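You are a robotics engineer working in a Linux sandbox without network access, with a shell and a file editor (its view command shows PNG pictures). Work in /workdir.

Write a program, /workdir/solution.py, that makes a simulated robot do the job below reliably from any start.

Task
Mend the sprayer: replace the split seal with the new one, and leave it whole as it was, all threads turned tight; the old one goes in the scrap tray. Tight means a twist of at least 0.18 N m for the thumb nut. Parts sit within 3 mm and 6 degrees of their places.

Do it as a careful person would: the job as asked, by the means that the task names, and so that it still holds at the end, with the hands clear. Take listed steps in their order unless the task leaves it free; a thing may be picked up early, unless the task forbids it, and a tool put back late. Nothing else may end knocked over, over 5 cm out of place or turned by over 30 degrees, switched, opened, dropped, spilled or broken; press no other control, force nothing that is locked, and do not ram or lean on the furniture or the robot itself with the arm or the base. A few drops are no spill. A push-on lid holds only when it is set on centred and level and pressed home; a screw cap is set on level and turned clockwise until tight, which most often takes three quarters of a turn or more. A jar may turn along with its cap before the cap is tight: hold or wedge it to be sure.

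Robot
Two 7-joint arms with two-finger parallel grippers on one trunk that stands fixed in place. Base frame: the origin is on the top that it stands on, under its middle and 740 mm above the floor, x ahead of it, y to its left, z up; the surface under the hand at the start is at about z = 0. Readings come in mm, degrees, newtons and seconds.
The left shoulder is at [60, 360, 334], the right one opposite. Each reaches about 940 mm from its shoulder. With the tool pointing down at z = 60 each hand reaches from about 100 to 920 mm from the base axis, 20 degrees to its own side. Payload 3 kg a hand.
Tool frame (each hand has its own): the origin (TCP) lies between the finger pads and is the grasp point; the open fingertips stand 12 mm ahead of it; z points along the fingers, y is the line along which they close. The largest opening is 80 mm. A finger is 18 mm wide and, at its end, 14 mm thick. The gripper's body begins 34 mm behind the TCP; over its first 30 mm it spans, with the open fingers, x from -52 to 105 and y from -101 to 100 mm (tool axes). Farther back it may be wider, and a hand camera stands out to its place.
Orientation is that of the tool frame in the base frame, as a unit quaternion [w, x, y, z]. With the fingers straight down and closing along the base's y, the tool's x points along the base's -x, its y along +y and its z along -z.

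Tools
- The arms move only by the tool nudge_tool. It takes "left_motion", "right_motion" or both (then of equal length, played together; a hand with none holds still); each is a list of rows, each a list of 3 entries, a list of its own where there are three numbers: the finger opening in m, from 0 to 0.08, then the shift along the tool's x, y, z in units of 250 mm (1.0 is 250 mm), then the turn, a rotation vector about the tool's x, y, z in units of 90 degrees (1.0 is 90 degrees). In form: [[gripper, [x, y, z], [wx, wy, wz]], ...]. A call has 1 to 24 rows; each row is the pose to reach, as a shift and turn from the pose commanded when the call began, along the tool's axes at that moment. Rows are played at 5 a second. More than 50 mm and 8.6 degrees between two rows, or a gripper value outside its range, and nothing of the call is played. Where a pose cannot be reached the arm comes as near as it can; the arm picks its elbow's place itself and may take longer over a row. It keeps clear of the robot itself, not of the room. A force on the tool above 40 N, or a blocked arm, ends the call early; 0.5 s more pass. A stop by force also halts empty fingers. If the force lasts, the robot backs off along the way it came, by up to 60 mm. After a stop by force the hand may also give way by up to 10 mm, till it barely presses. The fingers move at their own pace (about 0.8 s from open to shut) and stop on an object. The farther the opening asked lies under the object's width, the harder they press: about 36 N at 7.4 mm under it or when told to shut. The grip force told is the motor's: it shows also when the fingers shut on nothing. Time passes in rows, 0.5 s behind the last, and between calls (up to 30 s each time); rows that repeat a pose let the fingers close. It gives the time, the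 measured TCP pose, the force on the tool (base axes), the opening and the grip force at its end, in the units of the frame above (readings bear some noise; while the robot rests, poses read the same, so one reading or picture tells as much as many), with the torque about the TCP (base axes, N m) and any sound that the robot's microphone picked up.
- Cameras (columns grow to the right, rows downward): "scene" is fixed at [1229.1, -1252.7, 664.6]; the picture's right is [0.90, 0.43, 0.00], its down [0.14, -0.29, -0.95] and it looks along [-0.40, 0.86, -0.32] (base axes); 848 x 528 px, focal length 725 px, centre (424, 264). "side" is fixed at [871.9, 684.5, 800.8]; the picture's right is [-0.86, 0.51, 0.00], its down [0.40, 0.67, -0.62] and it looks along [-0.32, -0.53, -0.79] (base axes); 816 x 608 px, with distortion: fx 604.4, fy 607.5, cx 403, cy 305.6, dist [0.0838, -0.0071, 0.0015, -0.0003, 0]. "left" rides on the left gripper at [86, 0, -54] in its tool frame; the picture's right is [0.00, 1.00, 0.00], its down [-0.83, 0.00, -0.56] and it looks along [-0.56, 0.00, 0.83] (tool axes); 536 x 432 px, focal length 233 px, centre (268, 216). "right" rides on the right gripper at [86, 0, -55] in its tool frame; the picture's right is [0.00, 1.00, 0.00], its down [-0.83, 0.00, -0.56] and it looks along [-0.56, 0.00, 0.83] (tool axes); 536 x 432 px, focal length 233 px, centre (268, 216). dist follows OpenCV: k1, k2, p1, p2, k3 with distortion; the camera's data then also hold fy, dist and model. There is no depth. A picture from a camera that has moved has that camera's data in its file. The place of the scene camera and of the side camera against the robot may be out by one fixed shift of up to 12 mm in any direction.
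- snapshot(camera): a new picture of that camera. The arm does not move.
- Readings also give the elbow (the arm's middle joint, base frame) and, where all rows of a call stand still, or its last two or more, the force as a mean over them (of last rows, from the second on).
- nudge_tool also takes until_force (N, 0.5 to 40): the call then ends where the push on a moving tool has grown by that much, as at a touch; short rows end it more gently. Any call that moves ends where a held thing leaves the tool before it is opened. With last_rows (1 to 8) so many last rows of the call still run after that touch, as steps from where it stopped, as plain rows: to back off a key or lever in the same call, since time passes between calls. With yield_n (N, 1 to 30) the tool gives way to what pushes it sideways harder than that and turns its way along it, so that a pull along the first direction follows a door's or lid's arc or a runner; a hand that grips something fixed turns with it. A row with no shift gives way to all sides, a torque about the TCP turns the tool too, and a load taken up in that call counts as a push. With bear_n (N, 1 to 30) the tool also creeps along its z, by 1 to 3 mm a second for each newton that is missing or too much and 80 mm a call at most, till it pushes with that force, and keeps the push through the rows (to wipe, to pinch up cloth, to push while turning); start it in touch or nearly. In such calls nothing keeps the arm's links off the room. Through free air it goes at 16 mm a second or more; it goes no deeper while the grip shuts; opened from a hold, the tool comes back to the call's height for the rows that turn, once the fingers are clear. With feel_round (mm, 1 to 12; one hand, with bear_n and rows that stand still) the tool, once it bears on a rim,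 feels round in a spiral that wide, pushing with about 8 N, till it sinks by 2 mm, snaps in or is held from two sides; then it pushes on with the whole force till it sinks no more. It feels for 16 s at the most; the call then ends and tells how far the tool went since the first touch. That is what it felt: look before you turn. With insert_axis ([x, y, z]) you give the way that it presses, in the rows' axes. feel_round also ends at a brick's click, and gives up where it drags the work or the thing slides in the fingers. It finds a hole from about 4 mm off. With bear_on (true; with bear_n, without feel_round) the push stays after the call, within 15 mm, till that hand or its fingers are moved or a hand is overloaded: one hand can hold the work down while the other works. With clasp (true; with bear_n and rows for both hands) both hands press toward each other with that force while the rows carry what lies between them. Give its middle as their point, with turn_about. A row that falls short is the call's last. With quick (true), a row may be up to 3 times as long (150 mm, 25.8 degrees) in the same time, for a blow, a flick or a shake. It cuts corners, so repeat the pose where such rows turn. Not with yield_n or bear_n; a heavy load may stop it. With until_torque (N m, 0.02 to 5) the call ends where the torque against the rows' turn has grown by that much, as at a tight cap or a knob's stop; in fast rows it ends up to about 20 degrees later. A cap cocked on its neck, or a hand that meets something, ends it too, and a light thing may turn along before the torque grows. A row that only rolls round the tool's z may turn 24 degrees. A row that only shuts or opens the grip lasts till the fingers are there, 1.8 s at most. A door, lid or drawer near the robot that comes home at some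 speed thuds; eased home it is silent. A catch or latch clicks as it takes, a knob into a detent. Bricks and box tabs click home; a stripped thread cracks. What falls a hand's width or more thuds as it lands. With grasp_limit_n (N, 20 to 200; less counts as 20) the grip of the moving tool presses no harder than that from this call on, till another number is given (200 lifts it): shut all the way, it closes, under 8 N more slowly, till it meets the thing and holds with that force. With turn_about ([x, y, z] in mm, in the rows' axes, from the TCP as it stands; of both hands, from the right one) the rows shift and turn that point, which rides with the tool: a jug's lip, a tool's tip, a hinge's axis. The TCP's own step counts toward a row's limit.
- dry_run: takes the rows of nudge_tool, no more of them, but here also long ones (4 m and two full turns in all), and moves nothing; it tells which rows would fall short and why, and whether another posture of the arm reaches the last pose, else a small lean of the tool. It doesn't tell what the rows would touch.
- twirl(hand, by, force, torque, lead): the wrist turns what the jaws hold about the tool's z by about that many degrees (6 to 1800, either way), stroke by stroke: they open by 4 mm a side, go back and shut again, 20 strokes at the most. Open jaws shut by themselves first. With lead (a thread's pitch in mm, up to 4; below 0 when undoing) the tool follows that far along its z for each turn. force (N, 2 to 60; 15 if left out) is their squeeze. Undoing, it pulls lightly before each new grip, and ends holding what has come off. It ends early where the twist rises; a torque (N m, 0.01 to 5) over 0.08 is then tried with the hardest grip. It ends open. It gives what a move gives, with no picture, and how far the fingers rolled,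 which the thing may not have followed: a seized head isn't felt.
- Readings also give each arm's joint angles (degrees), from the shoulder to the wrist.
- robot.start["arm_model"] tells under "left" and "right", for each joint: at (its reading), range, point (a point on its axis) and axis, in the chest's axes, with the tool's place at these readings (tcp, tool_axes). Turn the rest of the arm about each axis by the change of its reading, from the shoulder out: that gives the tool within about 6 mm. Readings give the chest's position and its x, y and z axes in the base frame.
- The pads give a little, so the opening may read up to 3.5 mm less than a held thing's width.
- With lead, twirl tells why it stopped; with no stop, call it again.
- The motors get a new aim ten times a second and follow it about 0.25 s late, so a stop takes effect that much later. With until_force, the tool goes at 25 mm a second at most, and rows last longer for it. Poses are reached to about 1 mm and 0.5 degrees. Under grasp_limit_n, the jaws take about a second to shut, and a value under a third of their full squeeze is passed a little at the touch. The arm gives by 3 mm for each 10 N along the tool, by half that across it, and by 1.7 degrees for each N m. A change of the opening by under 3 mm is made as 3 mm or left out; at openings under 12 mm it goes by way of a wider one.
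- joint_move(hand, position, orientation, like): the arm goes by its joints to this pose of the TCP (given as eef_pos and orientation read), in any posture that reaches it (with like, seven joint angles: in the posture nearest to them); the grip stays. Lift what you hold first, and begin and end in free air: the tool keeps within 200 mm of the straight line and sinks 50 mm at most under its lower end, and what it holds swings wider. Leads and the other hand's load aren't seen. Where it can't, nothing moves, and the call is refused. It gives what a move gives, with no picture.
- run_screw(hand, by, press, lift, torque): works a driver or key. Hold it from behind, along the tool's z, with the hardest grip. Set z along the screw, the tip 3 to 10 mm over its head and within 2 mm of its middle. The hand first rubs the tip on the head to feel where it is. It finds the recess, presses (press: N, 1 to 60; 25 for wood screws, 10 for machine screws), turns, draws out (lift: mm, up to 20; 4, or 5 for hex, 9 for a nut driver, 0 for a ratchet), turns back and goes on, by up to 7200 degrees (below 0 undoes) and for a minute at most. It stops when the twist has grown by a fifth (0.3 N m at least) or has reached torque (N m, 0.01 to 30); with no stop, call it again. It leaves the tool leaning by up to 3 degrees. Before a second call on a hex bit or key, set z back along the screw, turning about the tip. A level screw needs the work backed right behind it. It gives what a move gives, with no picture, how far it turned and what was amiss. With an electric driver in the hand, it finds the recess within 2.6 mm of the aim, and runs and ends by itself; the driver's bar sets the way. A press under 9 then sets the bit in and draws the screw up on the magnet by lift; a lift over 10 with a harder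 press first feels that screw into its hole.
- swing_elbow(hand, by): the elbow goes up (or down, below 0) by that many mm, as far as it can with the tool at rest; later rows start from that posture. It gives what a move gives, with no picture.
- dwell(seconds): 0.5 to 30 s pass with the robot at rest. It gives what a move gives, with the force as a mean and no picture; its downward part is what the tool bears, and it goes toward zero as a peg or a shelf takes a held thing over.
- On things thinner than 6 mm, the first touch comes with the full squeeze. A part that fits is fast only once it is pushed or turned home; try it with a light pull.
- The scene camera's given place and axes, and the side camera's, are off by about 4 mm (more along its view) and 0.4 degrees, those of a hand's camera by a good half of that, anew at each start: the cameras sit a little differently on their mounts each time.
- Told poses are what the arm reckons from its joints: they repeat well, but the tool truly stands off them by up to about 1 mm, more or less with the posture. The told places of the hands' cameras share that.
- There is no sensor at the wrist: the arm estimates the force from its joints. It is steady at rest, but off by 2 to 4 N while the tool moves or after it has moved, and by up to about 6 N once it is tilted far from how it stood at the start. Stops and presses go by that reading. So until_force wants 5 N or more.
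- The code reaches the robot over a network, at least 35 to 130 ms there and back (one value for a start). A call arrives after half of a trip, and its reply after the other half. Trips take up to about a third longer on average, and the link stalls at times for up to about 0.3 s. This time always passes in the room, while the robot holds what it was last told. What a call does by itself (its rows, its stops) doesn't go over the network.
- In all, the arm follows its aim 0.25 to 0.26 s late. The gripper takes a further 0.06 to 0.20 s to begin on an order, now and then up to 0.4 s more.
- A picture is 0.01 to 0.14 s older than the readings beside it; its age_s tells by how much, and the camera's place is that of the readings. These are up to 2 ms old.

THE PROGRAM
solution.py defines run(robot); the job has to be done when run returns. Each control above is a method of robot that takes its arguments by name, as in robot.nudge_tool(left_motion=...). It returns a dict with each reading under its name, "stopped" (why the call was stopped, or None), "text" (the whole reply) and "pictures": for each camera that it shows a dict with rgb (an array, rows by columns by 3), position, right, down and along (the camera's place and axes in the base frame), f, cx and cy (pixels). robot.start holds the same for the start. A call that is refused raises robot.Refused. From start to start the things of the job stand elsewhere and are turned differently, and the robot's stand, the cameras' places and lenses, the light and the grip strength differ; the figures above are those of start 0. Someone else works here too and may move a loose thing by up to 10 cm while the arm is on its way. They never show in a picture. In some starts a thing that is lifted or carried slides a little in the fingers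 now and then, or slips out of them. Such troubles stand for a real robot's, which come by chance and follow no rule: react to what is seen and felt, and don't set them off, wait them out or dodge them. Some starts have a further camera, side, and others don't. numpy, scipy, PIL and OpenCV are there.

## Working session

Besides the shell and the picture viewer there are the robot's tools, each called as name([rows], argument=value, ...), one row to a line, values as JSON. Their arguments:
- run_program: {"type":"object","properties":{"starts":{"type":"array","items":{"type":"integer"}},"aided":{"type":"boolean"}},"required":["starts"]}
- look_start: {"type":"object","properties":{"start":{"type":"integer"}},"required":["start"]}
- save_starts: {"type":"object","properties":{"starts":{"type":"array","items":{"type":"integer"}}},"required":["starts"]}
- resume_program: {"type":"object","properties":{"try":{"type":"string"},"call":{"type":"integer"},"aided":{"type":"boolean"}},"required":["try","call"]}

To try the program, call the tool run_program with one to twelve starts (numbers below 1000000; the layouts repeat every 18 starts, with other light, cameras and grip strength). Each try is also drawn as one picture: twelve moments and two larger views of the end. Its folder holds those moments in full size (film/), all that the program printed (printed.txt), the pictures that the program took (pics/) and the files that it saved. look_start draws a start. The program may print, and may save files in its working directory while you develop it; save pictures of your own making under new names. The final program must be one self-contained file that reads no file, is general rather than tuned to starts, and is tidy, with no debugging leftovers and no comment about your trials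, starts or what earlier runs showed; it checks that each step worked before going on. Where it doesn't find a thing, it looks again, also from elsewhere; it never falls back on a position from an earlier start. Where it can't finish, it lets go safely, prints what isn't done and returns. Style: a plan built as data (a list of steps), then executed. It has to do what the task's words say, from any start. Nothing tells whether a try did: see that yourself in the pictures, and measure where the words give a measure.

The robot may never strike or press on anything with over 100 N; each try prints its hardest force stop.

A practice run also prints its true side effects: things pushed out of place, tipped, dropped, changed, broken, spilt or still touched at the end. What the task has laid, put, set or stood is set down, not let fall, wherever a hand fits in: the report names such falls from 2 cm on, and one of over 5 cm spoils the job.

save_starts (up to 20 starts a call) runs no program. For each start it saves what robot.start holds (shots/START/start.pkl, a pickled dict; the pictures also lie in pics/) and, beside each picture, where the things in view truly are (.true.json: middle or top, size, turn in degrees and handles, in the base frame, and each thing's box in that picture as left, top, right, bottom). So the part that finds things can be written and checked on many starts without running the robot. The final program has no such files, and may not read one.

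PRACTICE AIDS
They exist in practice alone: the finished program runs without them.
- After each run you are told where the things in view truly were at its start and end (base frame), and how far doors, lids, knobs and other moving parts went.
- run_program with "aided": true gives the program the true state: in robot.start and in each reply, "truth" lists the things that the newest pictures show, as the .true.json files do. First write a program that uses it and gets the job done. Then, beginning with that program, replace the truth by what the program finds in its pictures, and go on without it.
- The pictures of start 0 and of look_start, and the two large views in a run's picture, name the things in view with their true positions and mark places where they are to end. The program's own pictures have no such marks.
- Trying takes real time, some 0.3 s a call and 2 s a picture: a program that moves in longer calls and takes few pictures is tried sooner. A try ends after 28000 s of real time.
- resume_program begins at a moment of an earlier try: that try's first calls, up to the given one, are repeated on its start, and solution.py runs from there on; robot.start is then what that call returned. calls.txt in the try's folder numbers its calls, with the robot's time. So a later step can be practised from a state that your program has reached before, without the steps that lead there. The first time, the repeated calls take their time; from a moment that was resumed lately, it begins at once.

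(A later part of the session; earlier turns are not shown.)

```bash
        taker.move(place + (0, 25 * taker.outward, 0), pace=25)
        self.approach(taker, part, place, pace=4)
        giver.move()
        taker.close_on(part, part.width, replace(seen, axes=taker.tool.axes @ turn([180, 0, 0])))
        giver.release()
        del self.loose[part]
        giver.back_out(60, pace=15)
        self.travel(taker, meeting + (0, 60 * taker.outward, 0))
        taker.check_load(taker.look())

    # -- putting parts

    def set_down(self, arm, place):
        """Lower the held part onto the surface at this place until it bears, and let go."""
        part = arm.part
        self.carry(arm, place)
        arm.move(pitch=levelling(part, arm.load.axes[:, 2])[0])
        arm.bring(resting(part, place, arm.held.axes).place + 35 * UP)
        arm.check_load(arm.look())
        foot = resting(part, place, arm.held.axes).place
        clear = arm.bring(foot + (7 if arm.load.quality > FAINT else 18) * UP, pace=5, until_force=TOUCH)
        if not clear or arm.bring(foot - 11 * UP, pace=2, until_force=TOUCH):
            self.blocked.append(place + 20 * UP)
            raise Mishap(f"there is no room for the {part.name} where it was to lie")
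        arm.release()
        arm.back_out(35)

    def park(self, arm):
        """Lay the held part down where there is room, on the board if the arm gets there."""
        table = [np.array([x, y, 0.0]) for x in (440, 520, 600) for y in range(-520, 521, 40)]
        spots = [self.board.carry(at_height(spot, 0)) for spot in PARKING]
        spots += sorted(table, key=lambda spot: apart(spot, arm.aim.place))
        obstacles = self.obstacles()

        def room(spot):
            higher = obstacles[obstacles[:, 2] > spot[2] + 3]
            gaps = np.linalg.norm((higher - spot)[:, :2], axis=1) - 70 * (higher[:, 2] > 45)
            return min(gaps.min(), 55)

        self.set_down(arm, max((spot for spot in spots if arm.serves(spot + (55, 0, 0))), key=room))

    def lay_aside(self, part):
        """Take the part off the stem and see that it lies apart from it."""
        for _ in range(3):
            if part in self.head or self.right.part:
                self.park(self.fetch(self.right, part))
            arm, seen, _ = self.locate(self.right, part)
            if footing(part, seen)[2] < 30 and apart(seen.place, self.stem) > 120:
                return
            self.park(self.take(arm, part))
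        raise Mishap(f"the {part.name} does not stay where it is laid")

    def scrap(self, part):
        arm = self.fetch(self.left, part)
        if arm is self.right:
            self.hand_over(arm)
        self.follow_tray()
        self.set_down(self.left, at_height(self.tray.place, TRAY_FLOOR))
        seen = spot_part(self.follow_tray(), part, at_height(self.tray.place, TRAY_FLOOR), 100)
        if not seen or np.any(np.abs(self.tray.own(seen.place)[:2]) > np.divide(TRAY_SIZE, 2) - 15):
            raise Mishap(f"the {part.name} does not lie in the tray")

    def bring_over_stem(self, part, wound):
        """Hold the part just over the stem's tip, its hole in line with it; returns the arm that does."""
        arm = self.fetch(self.right, part)
        yaw = self.wound_back(arm) if wound else 0.0
        self.carry(arm, self.stem, yaw)
        arm.check_load(self.find_stem(arm, yaw))
        if not arm.holds_upright:
            raise Mishap(f"the {part.name} has shifted in the fingers")
        arm.bring(at_height(self.stem, STEM_TIP + 14))
        arm.bring(at_height(self.stem, STEM_TIP + 5), pace=5)
        return arm

    def put_on(self, part):
        arm = self.bring_over_stem(part, False)
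        for shift in FEELERS:
            axis = self.stem + at_height(shift, 0)
            arm.bring(at_height(axis, STEM_TIP + 3), pace=5)
            arm.bring(at_height(axis, STEM_TIP - 9), pace=1.5, until_force=9)
            if arm.held.place[2] < STEM_TIP - 5:
                break
            arm.bring(at_height(arm.held.place, STEM_TIP + 3), pace=5)
        else:
            self.park(arm)
            raise Mishap(f"the {part.name} does not go onto the stem")
        seat = max(part.seat + 0.5, LOWEST + 0.5 - arm.load.place[2])
        for force in (10, 12, 15):
            if arm.bring(at_height(arm.held.place, seat), pace=3, until_force=force) or arm.held.place[2] < seat + 2:
                break
        arm.release()
        self.check_seat(arm, part)

    def check_seat(self, arm, part):
        views = [self.view_of(arm, self.stem, back, yaw=arm.yaw) for back in (0, 60)]
        seen = self.seen_on_stem(views, part)
        if not seen or not -4 < seen.place[2] - part.seat < 2:
            raise Mishap(f"the {part.name} does not sit in its place")
        self.head.append(part)
        del self.loose[part]

    def wound_back(self, arm):
        """The yaw from which the wrist has a whole stroke to go, clockwise."""
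        return 180.0 if arm is self.right else 30.0

    def screw_on(self, part):
        arm = self.bring_over_stem(part, True)
        arm.bring(at_height(self.stem, STEM_TIP + 2), pace=3)
        still = {arm.side + "_motion": [[0, [0, 0, 0], [0, 0, 0]]] * 3}
        if "sank" not in arm.call("nudge_tool", **still, bear_n=7, feel_round=3):
            arm.aim = arm.tool
            self.park(arm)
            raise Mishap("the thumb nut does not find the stem")
        self.loose[part], arm.part = arm.held, None
        for strokes in range(STROKES):
            if self.turn_nut(arm, STROKE, TIGHT):
                if strokes < 4:
                    raise Mishap("the thumb nut jams on its thread")
                self.turn_nut(arm, 45, FIRM)
                if self.turn_nut(arm, 45, TIGHT):
                    return self.check_seat(arm, part)
        raise Mishap("the thumb nut does not come tight")

    def turn_nut(self, arm, by, torque):
        """One stroke on the nut, then the wrist goes back; returns whether the torque was reached."""
        stopped = arm.call("twirl", hand=arm.side, by=by, force=20, lead=STEM_PITCH, torque=torque)
        if arm.width < NUT.width:
            raise Mishap("the thumb nut is gone from the stem")
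        arm.move(opening=NUT.width + PLAY)
        arm.move(at_height(self.stem, max(arm.aim.place[2], NUT.seat + NUT.grip)), self.wound_back(arm))
        return "rose to the torque" in stopped

    # -- between and after the steps

    def recover(self):
        """After a mishap, draw the hands back."""
        for arm in (self.right, self.left):
            if arm.aim.place[2] < TRAVEL - 10 or arm.pitch or arm.roll:
                arm.back_out(30, pace=10, opening=None if arm.part else max(arm.opening, arm.span + PLAY))

    def withdraw(self):
        for arm in (self.right, self.left):
            if arm.part:
                self.park(arm)
        for arm in (self.right, self.left):
            self.stand_by(arm)


# ---------------------------------------------------------------- the plan

PLAN = [
    ("find the sprayer", Job.find_sprayer),
    ("find the board and the new seal", Job.find_board),
    ("find the scrap tray", Job.find_tray),
    ("ready the left hand's camera", lambda job: job.calibrate(job.left)),
    ("unscrew the thumb nut", Job.lay_aside, NUT),
    ("take off the spray face", Job.lay_aside, FACE),
    ("take off the bumper", Job.lay_aside, BUMPER),
    ("take off the diffuser", Job.lay_aside, DIFFUSER),
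    ("put the split seal in the scrap tray", Job.scrap, OLD_SEAL),
    ("put on the new seal", Job.put_on, NEW_SEAL),
    ("put on the diffuser", Job.put_on, DIFFUSER),
    ("put on the bumper", Job.put_on, BUMPER),
    ("put on the spray face", Job.put_on, FACE),
    ("screw the thumb nut tight", Job.screw_on, NUT),
]
ATTEMPTS = 8


def attempt(job, title, action, *arguments):
    """Do one step, trying again after a mishap; returns whether it was done."""
    for count in range(ATTEMPTS):
        try:
            if count:
                job.recover()
            action(job, *arguments)
            return True
        except Mishap as mishap:
            print(f"{title}: {mishap}")
    return False


def run(robot):
    job = Job(robot)
    left_to_do = list(PLAN)
    while left_to_do and attempt(job, *left_to_do[0]):
        left_to_do.pop(0)
    attempt(job, "take the hands away", Job.withdraw)
    if left_to_do:
        print("Not done: " + "; ".join(step[0] for step in left_to_do) + ".")
    else:
        print("Done: the sprayer has its new seal, the thumb nut is tight, the old seal is in the tray.")
EOF
cat > dev/debug.py <<'EOF'


# ================= development only =================
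np.set_printoptions(suppress=True, linewidth=200, precision=1)
import builtins, sys as _sys, time as _time
_log = open('log.txt', 'w')
def _say(*a):
    builtins.print(*a, file=_log, flush=True)
def print(*a):
    builtins.print(*a); _say('##', *a)
_call = Arm.call
def _call2(self, control, **kw):
    aim = self.aim
    rob = self.robot
    class Spy:
        Refused = rob.Refused
        def __getattr__(s, name):
            def f(**k):
                r = getattr(rob, name)(**k); h = self.side
                _say(f"{r['time_s']:6.1f} {h[0]} {name[:5]} aim {aim.place} {np.round(attitude_of(aim.axes)).astype(int)} err {np.array(r[h+'_eef_pos'])-aim.place} w {r[h+'_gripper_width']}/{r[h+'_gripper_force']} F {np.array(r[h+'_wrist_force'])} q {np.array(r[h+'_joint angles'])[[0,2,6]].astype(int)} {r.get('fingers rolled','')} {(r['stopped'] or '').replace('stopped in row','row').replace(' ('+h+' hand)','')[:60]}")
                return r
            return f
    self.robot = Spy()
    try: return _call(self, control, **kw)
    finally: self.robot = rob
Arm.call = _call2
def _p(s): return 'None' if s is None else f"{s.place} tilt {s.tilt:.0f} q {s.quality:.2f} e {s.evidence:.0f}"
_fit = fit
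def fit(views, shape, guess, spread, tilt=0.0, around=Shape(())):
    r = _fit(views, shape, guess, spread, tilt, around)
    f = _sys._getframe(1)
    while f.f_code.co_name.startswith('<') or f.f_code.co_name == 'best_of': f = f.f_back
    if f.f_code.co_name not in ('settle', 'seen_on_stem'):
        _say(f"      fit {f.f_code.co_name} n{len(views)} r{shape.drums[0][0]} {guess.place} -> {_p(r)}")
    return r
def _wrap(f, show):
    def g(*a, **k):
        t = _time.process_time(); r = f(*a, **k); _say(f"      {f.__name__} {show(r, *a, **k)} ({_time.process_time()-t:.1f}s)"); return r
    return g
find_rectangle = _wrap(find_rectangle, lambda r, *a: f"{a[2]} {_p(r)}")
camera_error = _wrap(camera_error, lambda r, *a: np.round(r, 2).tolist())
spot_part = _wrap(spot_part, lambda r, v, part, near, reach, askew=False: f"{part.name} near {near} askew {askew}: {_p(r)}")
make_out = _wrap(make_out, lambda r, v, part, s: f"{part.name}: {_p(r)} axis {r and r.axes[:,2]}")
grasps = _wrap(grasps, lambda r, arm, part, seen, obs: [(int(y), p, round(clearance(obs[obs[:,2]>footing(part, seen)[2]+4], Pose(grasp_point(part, seen, p)[0], pointing_down(y, p)), grasp_point(part, seen, p)[1]+PLAY))) for y, p in r[:3]])
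Job.seen_on_stem = _wrap(Job.seen_on_stem, lambda r, job, v, part: f"{part.name}: {_p(r)}")
Arm.can_reach = _wrap(Arm.can_reach, lambda r, arm, *a: f"{a} {r}")
Arm.check_load = _wrap(Arm.check_load, lambda r, arm, v: f"{_p(arm.load)} square {arm.holds_square}")
Job.hand_over = _wrap(Job.hand_over, lambda r, *a: 'done')
_look = Arm.look
_n = [0]
def _look2(self):
    v = _look(self); _n[0] += 1
    _say(f"      look {_n[0]} {self.side} tcp {self.tool.place.tolist()} att {np.round(attitude_of(self.tool.axes),2).tolist()} w {self.width} err {np.round(self.camera_error,3).tolist()}")
    return v
Arm.look = _look2
_attempt = attempt
def attempt(job, title, *a):
    _say('=====', title)
    return _attempt(job, title, *a)
EOF
python - <<'EOF'
p='/workdir/dev/rl.py'; s=open(p).read()
s=s.replace("""        if m: out[int(m[1])]=dict(side=m[2],tcp=eval(m[3]),yaw=float(m[4]),pitch=float(m[5]),w=float(m[6]),err=np.array(eval(m[7])))""",
"""        if m: out[int(m[1])]=dict(side=m[2],tcp=eval(m[3]),att=(float(m[4]),float(m[5])),w=float(m[6]),err=np.array(eval(m[7])))
        m=re.match(r'\\s+look (\\d+) (\\w+) tcp (\\[.*?\\]) att (\\[.*?\\]) w (\\S+) err (\\[.*\\])',l)
        if m: out[int(m[1])]=dict(side=m[2],tcp=eval(m[3]),att=eval(m[4]),w=float(m[5]),err=np.array(eval(m[6])))""").replace("S.pointing_down(d['yaw'],d['pitch'])","S.pointing_down(*d['att'])")
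open(p,'w').write(s)
EOF
dev/build.sh debug; cat > dev/t11.py <<'EOF'
from rl import *
import time
def P(s): return None if s is None else f"{s.place} tilt {s.tilt:.0f} q {s.quality:.2f} e {s.evidence:.0f}"
print(S.attitude_of(S.pointing_down(100,30,0)),S.attitude_of(S.pointing_down(-90,-90,0)),S.attitude_of(S.pointing_down(0,0,-90)),S.pointing_down(0,0,-90)[:,2],S.pointing_down(-90,-90)[:,2])
run='016_start28'; L=looks(run)
for n,near in ((68,(505,-190,4)),(71,(417,86,4))):
    v=view(run,n,None,L)
    for askew in (False,True):
        t=time.time(); s=S.spot_part(v,S.NUT,np.array(near,float),150,askew); print(n,askew,P(s),round(time.time()-t,1))
    t=time.time(); print(P(S.make_out([v,view(run,n+1,None,L)],S.NUT,s)),round(time.time()-t,1))
for k in range(18,30):
    run=f'016_start{k}'; L=looks(run); v=view(run,1,None,L)
    t=time.time(); near=v.eye+[140,0,0]
    c=S.candidates(v,S.BUMPER,S.at_height(near,95),330,[np.eye(3)],5)
    h=S.best_of(S.fit([v],S.head_shape([S.SEAT,S.OLD_SEAL,S.DIFFUSER,S.BUMPER,S.FACE,S.NUT]),S.Pose(S.at_height(s.place,0)),(2,2,0)) for s in c)
    v=view(run,10,None,L)
    print(k,[round(float(s.quality),2) for s in c],P(h),round(time.time()-t,1), '|',v.side, P(S.spot_part(v,S.NEW_SEAL,S.at_height(v.eye+[140,0,0],8),330)))
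EOF
cd dev; python t11.py
```

```text
1248 solution.py
(np.float64(100.0), np.float64(29.999999999999996), np.float64(-2.1101089608447261e-16)) (np.float64(-89.99999999999999), np.float64(-89.99999999999999), np.float64(0.0)) (np.float64(0.0), np.float64(0.0), np.float64(-89.99999999999999)) [ 0.  1. -0.] [ 0. -1. -0.]
68 False [ 504.92 -190.08    6.35] tilt 0 q 0.94 e 43 0.5
68 True [ 509.94 -189.91   10.57] tilt 29 q 0.95 e 43 9.9
[ 504.79 -190.43    7.44] tilt 0 q 0.90 e 81 2.2
71 False [427.6  108.54  19.9 ] tilt 171 q 0.84 e 42 0.4
71 True [426.65 108.35  21.95] tilt 170 q 0.85 e 43 9.7
[429.94 109.35  15.66] tilt 180 q 0.85 e 89 2.1
18 [0.81, 0.8] [572.34 125.96   0.  ] tilt 0 q 0.83 e 166 1.0 | left None
19 [0.84] [528.92 -12.93   0.  ] tilt 0 q 0.82 e 144 1.0 | right [ 430.47 -336.01   11.89] tilt 0 q 0.95 e 60
20 [0.81] [513.71  -5.72   0.  ] tilt 0 q 0.79 e 133 1.0 | right [ 449.88 -338.38   11.07] tilt 0 q 0.95 e 60
21 [0.78, 0.25] [ 538.75 -103.18    0.  ] tilt 0 q 0.73 e 115 1.0 | right [ 444.63 -431.05   10.3 ] tilt 14 q 0.94 e 68
22 [0.87] [541.18  88.54   0.  ] tilt 0 q 0.79 e 136 1.0 | right [ 418.91 -226.43   10.6 ] tilt 0 q 0.95 e 71
23 [0.79] [561.76 147.94   0.  ] tilt 0 q 0.83 e 168 1.0 | left None
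24 [] None 1.0 | right [ 409.26 -235.67    7.85] tilt 0 q 0.94 e 68
25 [0.83] [541.7   41.14   0.  ] tilt 0 q 0.81 e 143 1.0 | right [ 424.69 -273.12   11.08] tilt 0 q 0.95 e 70
26 [0.8, 0.47] [585.23  41.53   0.  ] tilt 0 q 0.81 e 153 1.0 | right [ 463.74 -272.74    9.09] tilt 0 q 0.94 e 70
27 [0.86] [484.8  144.15   0.  ] tilt 0 q 0.80 e 139 1.0 | left None
28 [] None 1.0 | right [ 419.46 -236.68   10.25] tilt 0 q 0.94 e 70
29 [] None 1.0 | right [ 463.13 -289.16    9.06] tilt 0 q 0.94 e 59
```

```bash
cd /workdir && ls && ls dev && wc -l dev/part_a.py dev/part_b.py && cat dev/part_a.py
```

```text
__pycache__
dev
out
pics
runs
shots
solution.py
start0
build.sh
common.py
debug.py
lib0.py
mont.py
old_a.py
old_b.py
part_a.py
part_b.py
rl.py
t1.py
t10.py
t11.py
t2.py
t3.py
t4.py
t5.py
t6.py
t7.py
t8.py
t9.py
v0.py
  466 dev/part_a.py
  723 dev/part_b.py
 1189 total
"""Mend the sprayer: take its head apart, swap the split seal for the new one, rebuild it.

Everything is found with the hand cameras. The parts are round, so each is a small model of
drums and circles whose outline is fitted to the edges in the pictures. Lengths are in mm,
angles in degrees, places in the base frame; a part's place is the middle of its foot.
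"""
from dataclasses import dataclass, field, replace
from itertools import islice

import cv2
import numpy as np
from scipy.ndimage import maximum_filter
from scipy.optimize import least_squares
from scipy.spatial.transform import Rotation

UP = np.array([0.0, 0.0, 1.0])
GOOD, FAINT = 0.52, 0.38  # qualities of a sighting: enough to find a thing, and to confirm one
SLIGHT = 6.5              # the least tilt that pictures tell from none


# ---------------------------------------------------------------- the things of the job

@dataclass(frozen=True)
class Shape:
    """A round body: solid drums (radius, foot, top) and circles on it (radius, height)."""
    drums: tuple
    marks: tuple = ()

    def raised(self, by):
        return Shape(tuple((r, foot + by, top + by) for r, foot, top in self.drums),
                     tuple((r, z + by) for r, z in self.marks))

    def __add__(self, other):
        return Shape(self.drums + other.drums, self.marks + other.marks)


@dataclass(frozen=True)
class Part:
    name: str
    shape: Shape
    colour: str
    band: tuple          # radius and height of a circle on it that shows the colour
    seat: float          # height of its foot when it is on the stem
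    sided: bool = False  # whether its top differs from its foot
    give: float = 0.0    # how far it may squash in the fingers

    @property
    def radius(self):
        return self.shape.drums[0][0]

    @property
    def height(self):
        return self.shape.drums[-1][2]

    @property
    def width(self):
        """Of the topmost drum, where the fingers take the part when it stands upright."""
        return 2 * self.shape.drums[-1][0]

    @property
    def grip(self):
        """Height of the TCP over the foot in that grasp."""
        return self.shape.drums[-1][1] + 14


SEAL = Shape(((22.5, 0, 9),), ((5.3, 9), (5.3, 0)))
SEAT = Part("valve", Shape(((17.6, 0, 0.3),)), "grey", (12, 0.3), 75.0)
OLD_SEAL = Part("split seal", SEAL, "dark", (15, 9), 75.0, give=4)
NEW_SEAL = Part("new seal", SEAL, "red", (15, 9), 75.0, give=4)
DIFFUSER = Part("diffuser", Shape(((18, 0, 11),), ((5.2, 11), (5.2, 0))), "brass", (12, 11), 84.0)
BUMPER = Part("bumper", Shape(((29, 0, 13),), ((23.5, 13), (5.3, 7), (5.3, 0))), "blue", (26.3, 13), 95.0,
              sided=True, give=10)
FACE = Part("spray face", Shape(((21, 0, 6), (9.5, 6, 17.3)), ((5.3, 17.3), (5.3, 0))), "grey", (19, 6), 102.0,
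            sided=True)
NUT = Part("thumb nut", Shape(((13.1, 0, 14.7),), ((4.3, 0),)), "dark", (9, 14.7), 119.3, sided=True)

STEM_RADIUS, STEM_TIP, STEM_PITCH = 4.2, 125.3, 1.25
PLATE_SIZE, PLATE_TOP = (180, 120), 8.0
BOARD_SIZE, BOARD_TOP = (300, 200), 8.0
TRAY_SIZE, TRAY_RIM, TRAY_FLOOR = (166, 126), 28.0, 4.0


def stem_shape(parts):
    """The length of the stem that stands out of these parts."""
    foot = max(part.seat + (7 if part is BUMPER else part.height) for part in parts)
    return Shape(((STEM_RADIUS, foot, STEM_TIP - 1.6), (3.0, STEM_TIP - 1.6, STEM_TIP)))


def head_shape(parts):
    """The sprayer's head with these parts on it, standing on z = 0."""
    shape = Shape(()) if NUT in parts else stem_shape(parts)
    for part in parts:
        shape += Shape(part.shape.drums, part.shape.marks if part is parts[-1] else ()).raised(part.seat)
    return shape


# ---------------------------------------------------------------- geometry

@dataclass
class Pose:
    """Where a thing is; for a sighting also how well the pictures bear it out."""
    place: np.ndarray
    axes: np.ndarray = field(default_factory=lambda: np.eye(3))
    quality: float = 0.0   # mean agreement of the outline with the edges
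    evidence: float = 0.0  # the same summed up, so that outlines of unlike length compare

    def carry(self, points):
        """Points of the thing's own frame in the base frame."""
        return self.place + points @ self.axes.T

    def own(self, points):
        """Points of the base frame in the thing's own frame."""
        return (points - self.place) @ np.linalg.inv(self.axes).T

    @property
    def tilt(self):
        return np.degrees(np.arctan2(np.hypot(*self.axes[:2, 2]), self.axes[2, 2]))


def turn(vector):
    return Rotation.from_rotvec(vector, degrees=True).as_matrix()


def turn_between(start, end):
    """The rotation vector, in the axes of start, that leads to end."""
    return Rotation.from_matrix(start.T @ end).as_rotvec(degrees=True)


def pointing_down(yaw=0.0, pitch=0.0, roll=0.0):
    """The axes of a hand that is turned about the vertical, then leant about its own y and x."""
    return turn([0, 0, yaw]) @ np.diag([-1.0, 1.0, -1.0]) @ turn([roll, pitch, 0])


def attitude_of(axes):
    """The yaw, pitch and roll of a hand's axes."""
    _, _, sine, cosine = Rotation.from_matrix(axes @ pointing_down().T).as_quat()
    yaw = 2 * np.degrees(np.arctan2(sine, cosine))
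    roll, pitch, _ = turn_between(pointing_down(yaw), axes)
    return yaw, pitch, roll


def at_height(place, z):
    return np.array([place[0], place[1], z], float)


def apart(a, b):
    """Distance between two places as seen from above."""
    return float(np.hypot(a[0] - b[0], a[1] - b[1]))


def circle(radius, z, count):
    angle = np.linspace(0, 2 * np.pi, count, endpoint=False)
    return np.c_[radius * np.cos(angle), radius * np.sin(angle), np.full(count, z)]


def rectangle(size, z, spacing):
    """Points round a rectangle about the origin, and the direction of its side at each."""
    points, directions = [], []
    for along, across in ((0, 1), (1, 0)):
        steps = np.arange(-size[along] / 2 + spacing / 2, size[along] / 2, spacing)
        for side in (-0.5, 0.5):
            line = np.tile(z * UP, (len(steps), 1))
            line[:, along], line[:, across] = steps, side * size[across]
            points.append(line)
            directions.append(np.tile(np.eye(3)[along], (len(steps), 1)))
    return np.vstack(points), np.vstack(directions)


def rims(part, pose):
    """Points on the rims of a part's drums."""
    return pose.carry(np.vstack([circle(r, z, 16) for r, *ends in part.shape.drums for z in ends]))


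def resting(part, place, axes):
    """The pose of a part that lies in this way with its middle over the place."""
    lowest = rims(part, Pose(np.zeros(3), axes))[:, 2].min()
    return Pose(place - at_height(axes[:, 2] * part.height / 2, lowest), axes)


def footing(part, pose):
    """The place under a part's middle on which it rests."""
    return at_height(pose.carry(part.height / 2 * UP), rims(part, pose)[:, 2].min())


def turned_over(part, pose):
    return Pose(pose.carry(part.height * UP), pose.axes @ turn([180, 0, 0]))


def ways_to_lie(part, askew):
    """Axes for the ways in which a part may lie: flat, or else leaning or on its side."""
    tilts = np.arange(22.5, 180, 22.5) if askew else np.array([0, 180])
    return [turn([0, 0, bearing]) @ turn([tilt, 0, 0]) for tilt in tilts[part.sided | (tilts <= 90)]
            for bearing in np.linspace(0, 360, 1 + int(16 * np.sin(np.radians(tilt))), endpoint=False)]


def outline(shape, eye, around=Shape(())):
    """Points and directions of the shape's edges that show from eye, past itself and around."""
    points, directions = [], []
    for radius, z in [(r, z) for r, *ends in shape.drums for z in ends] + list(shape.marks):
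        points.append(circle(radius, z, max(16, int(3 * radius))))
        directions.append(np.cross(UP, points[-1]) / radius)
    distance, bearing = np.hypot(eye[0], eye[1]), np.arctan2(eye[1], eye[0])
    for radius, foot, top in shape.drums:
        if distance > 2 * radius:
            heights = np.arange(foot + 1, top, 1.5)[:, None] * UP
            for angle in bearing + np.array([-1, 1]) * np.arccos(radius / distance):
                points.append(heights + radius * np.array([np.cos(angle), np.sin(angle), 0]))
                directions.append(np.tile(UP, (len(heights), 1)))
    points, directions = np.vstack(points), np.vstack(directions)
    rays, flat, z = eye - points, points[:, :2], points[:, 2]
    nearest = -(flat * rays[:, :2]).sum(1) / (rays[:, :2] ** 2).sum(1)
    shown = np.ones(len(points), bool)
    for radius, foot, top in shape.drums + around.drums:
        crossings = np.array([foot - z, top - z]) / (rays[:, 2] + 1e-9)
        enter, leave = np.maximum(crossings.min(0), 0), crossings.max(0)
        passing = np.linalg.norm(flat + np.clip(nearest, enter, leave)[:, None] * rays[:, :2], axis=1)
        in_recess = (np.linalg.norm(flat, axis=1) < radius - 0.1) & (z > foot + 0.1) & (rays[:, 2] > 0)
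        shown &= (leave < 1e-4) | (passing > radius - 0.05) | in_recess
    return points[shown], directions[shown]


# ---------------------------------------------------------------- pictures

def edge_field(image, faint):
    """For each pixel the direction of its edge, as cosine and sine of twice the angle."""
    dx, dy = cv2.Sobel(image, -1, 1, 0) / 8, cv2.Sobel(image, -1, 0, 1) / 8
    xx, yy, xy = (cv2.GaussianBlur(p.sum(2), (0, 0), 0.6) for p in (dx * dx, dy * dy, dx * dy))
    return np.dstack([yy - xx, -2 * xy]) / (xx + yy + faint ** 2)[..., None]


def doubled(directions):
    x, y = directions[..., 0], directions[..., 1]
    return np.stack([x * x - y * y, 2 * x * y], -1) / (x * x + y * y + 1e-12)[..., None]


def sample(image, pixels):
    """The image at pixels given as rows by columns by 2; zero outside of it."""
    return cv2.remap(image, pixels.astype(np.float32), None, cv2.INTER_LINEAR)


class View:
    """A picture from a hand's camera, with the hand as it stood."""

    def __init__(self, picture, tool, opening, error):
        self.image = cv2.GaussianBlur(np.asarray(picture["rgb"], np.float32), (0, 0), 0.7)
        self.edges = edge_field(self.image, 2.5)
        self.axes = np.array([picture["right"], picture["down"], picture["along"]], float)
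        self.position = np.array(picture["position"], float)
        self.focal = picture["f"]
        self.centre = np.array([picture["cx"], picture["cy"]]) - 0.5
        self.tool, self.opening = tool, opening
        self.error = error  # how the camera truly stands off its told place: shift and turn
        upper = self.image[:len(self.image) // 2].reshape(-1, 3)
        light = upper.sum(1)
        self.white = np.median(upper[light >= np.median(light)], axis=0)

    @property
    def eye(self):
        return self.position + self.error[:3] @ self.axes

    def project(self, points, error=None):
        error = self.error if error is None else error
        seen = ((points - self.position) @ self.axes.T - error[:3]) @ turn(error[3:])
        return self.centre + self.focal * seen[..., :2] / np.maximum(seen[..., 2:], 1)

    def behind_fingers(self, points):
        local = self.tool.own(points)
        local[:, 1] = np.abs(local[:, 1])
        finger = np.array([[-10, self.opening / 2 - 0.8, -40], [10, self.opening / 2 + 16, 13]])
        crossings = (finger[:, None] - local) / (self.tool.own(self.eye) - local + 1e-9)
        return np.maximum(crossings.min(0).max(1), 0) < crossings.max(0).min(1)

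    def agreement(self, points, directions):
        """How well the picture's edges run along lines of points (1 fully, 0 by chance)."""
        pixels = self.project(points)
        expected = doubled(self.project(points + 0.1 * directions) - pixels)
        return (sample(self.edges, pixels) * expected).sum(-1).mean(-1)

    def nearest_edges(self, pixels, normals, reach):
        """How far along each normal the best edge lies, and how strong it is."""
        steps = np.arange(-reach - 1, reach + 1.01, 0.5)
        profile = sample(self.image, pixels[:, None] + steps[:, None] * normals[:, None])
        slope = np.linalg.norm(profile[:, 2:] - profile[:, :-2], axis=2)
        left, middle, right, steps = slope[:, :-2], slope[:, 1:-1], slope[:, 2:], steps[2:-2]
        merit = ((middle > left) & (middle >= right)) * np.sqrt(middle) * np.exp(-0.5 * (steps / reach) ** 2)
        best = np.arange(len(pixels)), merit.argmax(1)
        bend = np.minimum(left - 2 * middle + right, -1e-6)[best]
        offsets = steps[best[1]] + 0.25 * np.clip((left - right)[best] / bend, -1, 1)
        return offsets, middle[best] * (merit[best] > 0)

    def colours_at(self, points):
        """The colours at lines of points, relative to the picture's white."""
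        return sample(self.image, self.project(points)) / self.white

    def from_above(self, centre, half, scale):
        """The plane through centre as seen from above: its points and its edge field."""
        steps = np.arange(-half, half + 1, scale)
        points = centre + np.dstack([*np.meshgrid(steps, steps), np.zeros((len(steps),) * 2)])
        pixels = self.project(points)
        shown = cv2.erode(sample(np.ones(self.image.shape[:2], np.uint8), pixels), np.ones((5, 5)))
        return points, edge_field(sample(self.image, pixels), 2.0) * shown[..., None]


def is_colour(name, colour):
    red, green, blue = np.moveaxis(colour + 0.01, -1, 0)
    plain = np.minimum(red, blue) > 0.55 * np.maximum(red, blue)
    return {"red": (green < 0.55 * red) & (blue > 0.6 * green),
            "orange": (green < 0.85 * red) & (blue < 0.8 * green),
            "brass": (green > 0.6 * red) & (blue < 0.68 * green),
            "blue": (red < 0.48 * blue) & (green < 0.75 * blue),
            "bluish": red < 0.85 * blue,
            "dark": plain & (green < 0.7),
            "grey": plain,
            "white": plain & (green > 0.7)}[name]


# ---------------------------------------------------------------- finding things in pictures

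def fit(views, shape, guess, spread, tilt=0.0, around=Shape(())):
    """Lay the shape's outline on the edges in all views; the guess may be out by spread and tilt."""
    outlines = []
    for view in views:
        points, directions = outline(shape, guess.own(view.eye), around)
        shown = ~view.behind_fingers(guess.carry(points))
        if shown.sum() < 12:
            return Pose(guess.place, guess.axes)
        outlines.append((points[shown], directions[shown]))

    def posed(x):
        return Pose(guess.place + x[:3], turn(guess.axes[:, :2] @ x[3:]) @ guess.axes)

    def pixels_at(x, step=0.0):
        pose = posed(x)
        return [view.project(pose.carry(points + step * directions))
                for view, (points, directions) in zip(views, outlines)]

    def agreement(pose, shifts):
        return np.mean([view.agreement(pose.carry(points) + shifts[:, None], directions @ pose.axes.T)
                        for view, (points, directions) in zip(views, outlines)], axis=0)

    ranges = [np.linspace(-1.5 * s, 1.5 * s, 1 + 2 * min(7, round(1.5 * s + 0.5))) if s else [0] for s in spread]
    shifts = np.stack(np.meshgrid(*ranges), -1).reshape(-1, 3)
    remoteness = ((shifts / np.maximum(spread, 0.1)) ** 2).sum(1)
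    x = np.r_[shifts[np.argmax(agreement(guess, shifts) - 0.01 * remoteness)], 0, 0]
    sigma = np.r_[spread, tilt, tilt]
    free = np.flatnonzero(sigma)
    for reach in (6, 5, 4, 3, 2, 2, 1.5) if tilt else (3, 2, 2, 1.5):
        pixels, normals, found = pixels_at(x), [], []
        for view, here, ahead in zip(views, pixels, pixels_at(x, 0.1)):
            along = (ahead - here) / (np.linalg.norm(ahead - here, axis=1, keepdims=True) + 1e-9)
            normals.append(along[:, ::-1] * [1, -1])
            found.append(view.nearest_edges(here, normals[-1], reach))
        pixels, normals, (offsets, strengths) = np.vstack(pixels), np.vstack(normals), np.hstack(found)
        slopes = np.array([((np.vstack(pixels_at(x + 0.01 * np.eye(5)[k])) - pixels) * normals).sum(1) / 0.01
                           for k in free]).T
        step = np.zeros(len(free))
        for _ in range(4):
            misses = (offsets - slopes @ step) / (0.3 * reach)
            weights = strengths ** 2 / (strengths ** 2 + 80) / (1 + misses ** 2) ** 2
            step = np.linalg.solve(slopes.T @ (weights[:, None] * slopes) + np.diag(sigma[free] ** -2.0),
                                   slopes.T @ (weights * offsets) - x[free] / sigma[free] ** 2)
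        x[free] += step
    result = posed(x)
    result.quality = float(agreement(result, np.zeros((1, 3)))[0])
    result.evidence = (result.quality - FAINT) * sum(len(points) for points, _ in outlines)
    return result


def best_of(sightings, least=GOOD):
    """The best borne out of the sightings, or None if all are too faint."""
    return max((s for s in sightings if s.quality >= least), key=lambda s: s.evidence, default=None)


def camera_error(views, sightings):
    """The error of the camera that makes all views agree on where the sprayer's head stands."""
    rim = circle(BUMPER.radius, BUMPER.seat + BUMPER.height, 8)
    seen = [view.project(sighting.carry(rim)) for view, sighting in zip(views, sightings)]

    def misses(x):
        pixels = [view.project(rim + at_height(x, 0), x[2:]) - s for view, s in zip(views, seen)]
        return np.r_[np.ravel(pixels), x[2:5] / 2.5, x[5:] / 0.25]

    return least_squares(misses, np.r_[sightings[0].place[:2], np.zeros(6)]).x[2:]


def shows_colour(view, part, sighting):
    colours = view.colours_at(sighting.carry(circle(*part.band, 32))[None])
    return is_colour(part.colour, colours).mean() > 0.45


def peaks(score, count):
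    rows, columns = np.nonzero((score == maximum_filter(score, 9)) & (score > 0.1))
    best = np.argsort(-score[rows, columns])[:count]
    return list(zip(rows[best], columns[best]))


def correlate(edges, points, directions, scale):
    """Agreement of a top view's edges with a flat outline, for every place of its middle."""
    cells = np.rint(points[:, :2] / scale).astype(int)
    half = np.abs(cells).max()
    kernel = np.zeros((2 * half + 1, 2 * half + 1, 2), np.float32)
    np.add.at(kernel, (cells[:, 1] + half, cells[:, 0] + half), doubled(directions) / len(points))
    return sum(cv2.filter2D(edges[..., k], -1, kernel[..., k], borderType=cv2.BORDER_CONSTANT) for k in (0, 1))


def candidates(view, part, near, reach, ways, count):
    """Rough poses, best first, in which the part's outline and colour show resting at the height of near."""
    found, scale, tile = [], 1.4, 50
    steps = 2 * tile * np.arange(-((reach + tile) // (2 * tile)), (reach + tile) // (2 * tile) + 1)
    for place in (near + (x, y, 0) for x in steps for y in steps if np.hypot(x, y) < reach + tile):
        middle = place + part.height / 2 * UP
        points, edges = view.from_above(middle, tile + 1.6 * part.radius, scale)
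        in_tile = np.abs(points - middle).max(2) < tile + 3

        def flattened(line):
            return (view.eye + (line - view.eye) * (middle - view.eye)[2] / (line - view.eye)[:, 2:]) - middle

        for axes in ways if edges.any() else ():
            pose = resting(part, place, axes)
            line, directions = outline(part.shape, pose.own(view.eye))
            flat = flattened(pose.carry(line))
            score = correlate(edges, flat, flattened(pose.carry(line + 0.1 * directions)) - flat, scale)
            found += [Pose(pose.place + points[peak] - middle, axes, score[peak]) for peak in peaks(score * in_tile, 4)]
    found.sort(key=lambda s: -s.quality)
    return list(islice((s for s in found if apart(s.place, near) < reach and shows_colour(view, part, s)), count))


def settle(views, part, guess, spread):
    """Fit a loose part in place and tilt; a tilt too slight to be real is taken for none."""
    seen = fit(views, part.shape, fit(views, part.shape, guess, spread, tilt=10), (0.6, 0.6, 0.6), tilt=5)
    if seen.tilt > 90 and not part.sided:
        seen = replace(turned_over(part, seen), quality=seen.quality, evidence=seen.evidence)
    if not SLIGHT < seen.tilt < 180 - SLIGHT:
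        seen = replace(seen, axes=turn([180 * (seen.tilt > 90), 0, 0]))
    return seen


def spot_part(view, part, near, reach, askew=False):
    """Search a picture for the part lying about at the height of near; its pose or None."""
    rough = candidates(view, part, near, reach, ways_to_lie(part, askew), 12 if askew else 5)
    return best_of(s for s in (settle([view], part, r, (2, 2, 4)) for r in rough) if shows_colour(view, part, s))


def make_out(views, part, spotted):
    """How a part that was spotted truly lies, from pictures taken at two places; None if it is not there."""
    guesses = [spotted, turned_over(part, spotted)]
    for askew, count in ((False, 2), (True, 6)):
        guesses += candidates(views[-1], part, footing(part, spotted), 30, ways_to_lie(part, askew), count)
    found = (settle(views, part, guess, (3, 3, 5)) for guess in guesses)
    return best_of(s for s in found if all(shows_colour(view, part, s) for view in views))


def find_rectangle(view, size, colour, near, reach):
    """The clearest rectangle of this size and colour at the height of near, or None."""
    points, edges = view.from_above(near, reach + max(size) / 2, 2.0)
    edges = cv2.resize(cv2.GaussianBlur(edges, (0, 0), 1.2), None, fx=0.5, fy=0.5, interpolation=cv2.INTER_NEAREST)
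    points = points[::2, ::2]
    sides, directions = rectangle(size, 0, 4.0)
    inside = rectangle(np.multiply(size, 0.75), 0, 15.0)[0]
    found = []
    for yaw in np.arange(-90, 90, 2.0):
        axes = turn([0, 0, yaw])
        score = correlate(edges, sides @ axes.T, directions @ axes.T, 4.0)
        found += [Pose(points[peak], axes, score[peak], score[peak]) for peak in peaks(score, 3)]
    return best_of((s for s in found if apart(s.place, near) < reach
                    and is_colour(colour, view.colours_at(s.carry(inside)[None])).mean() > 0.6), FAINT)
```

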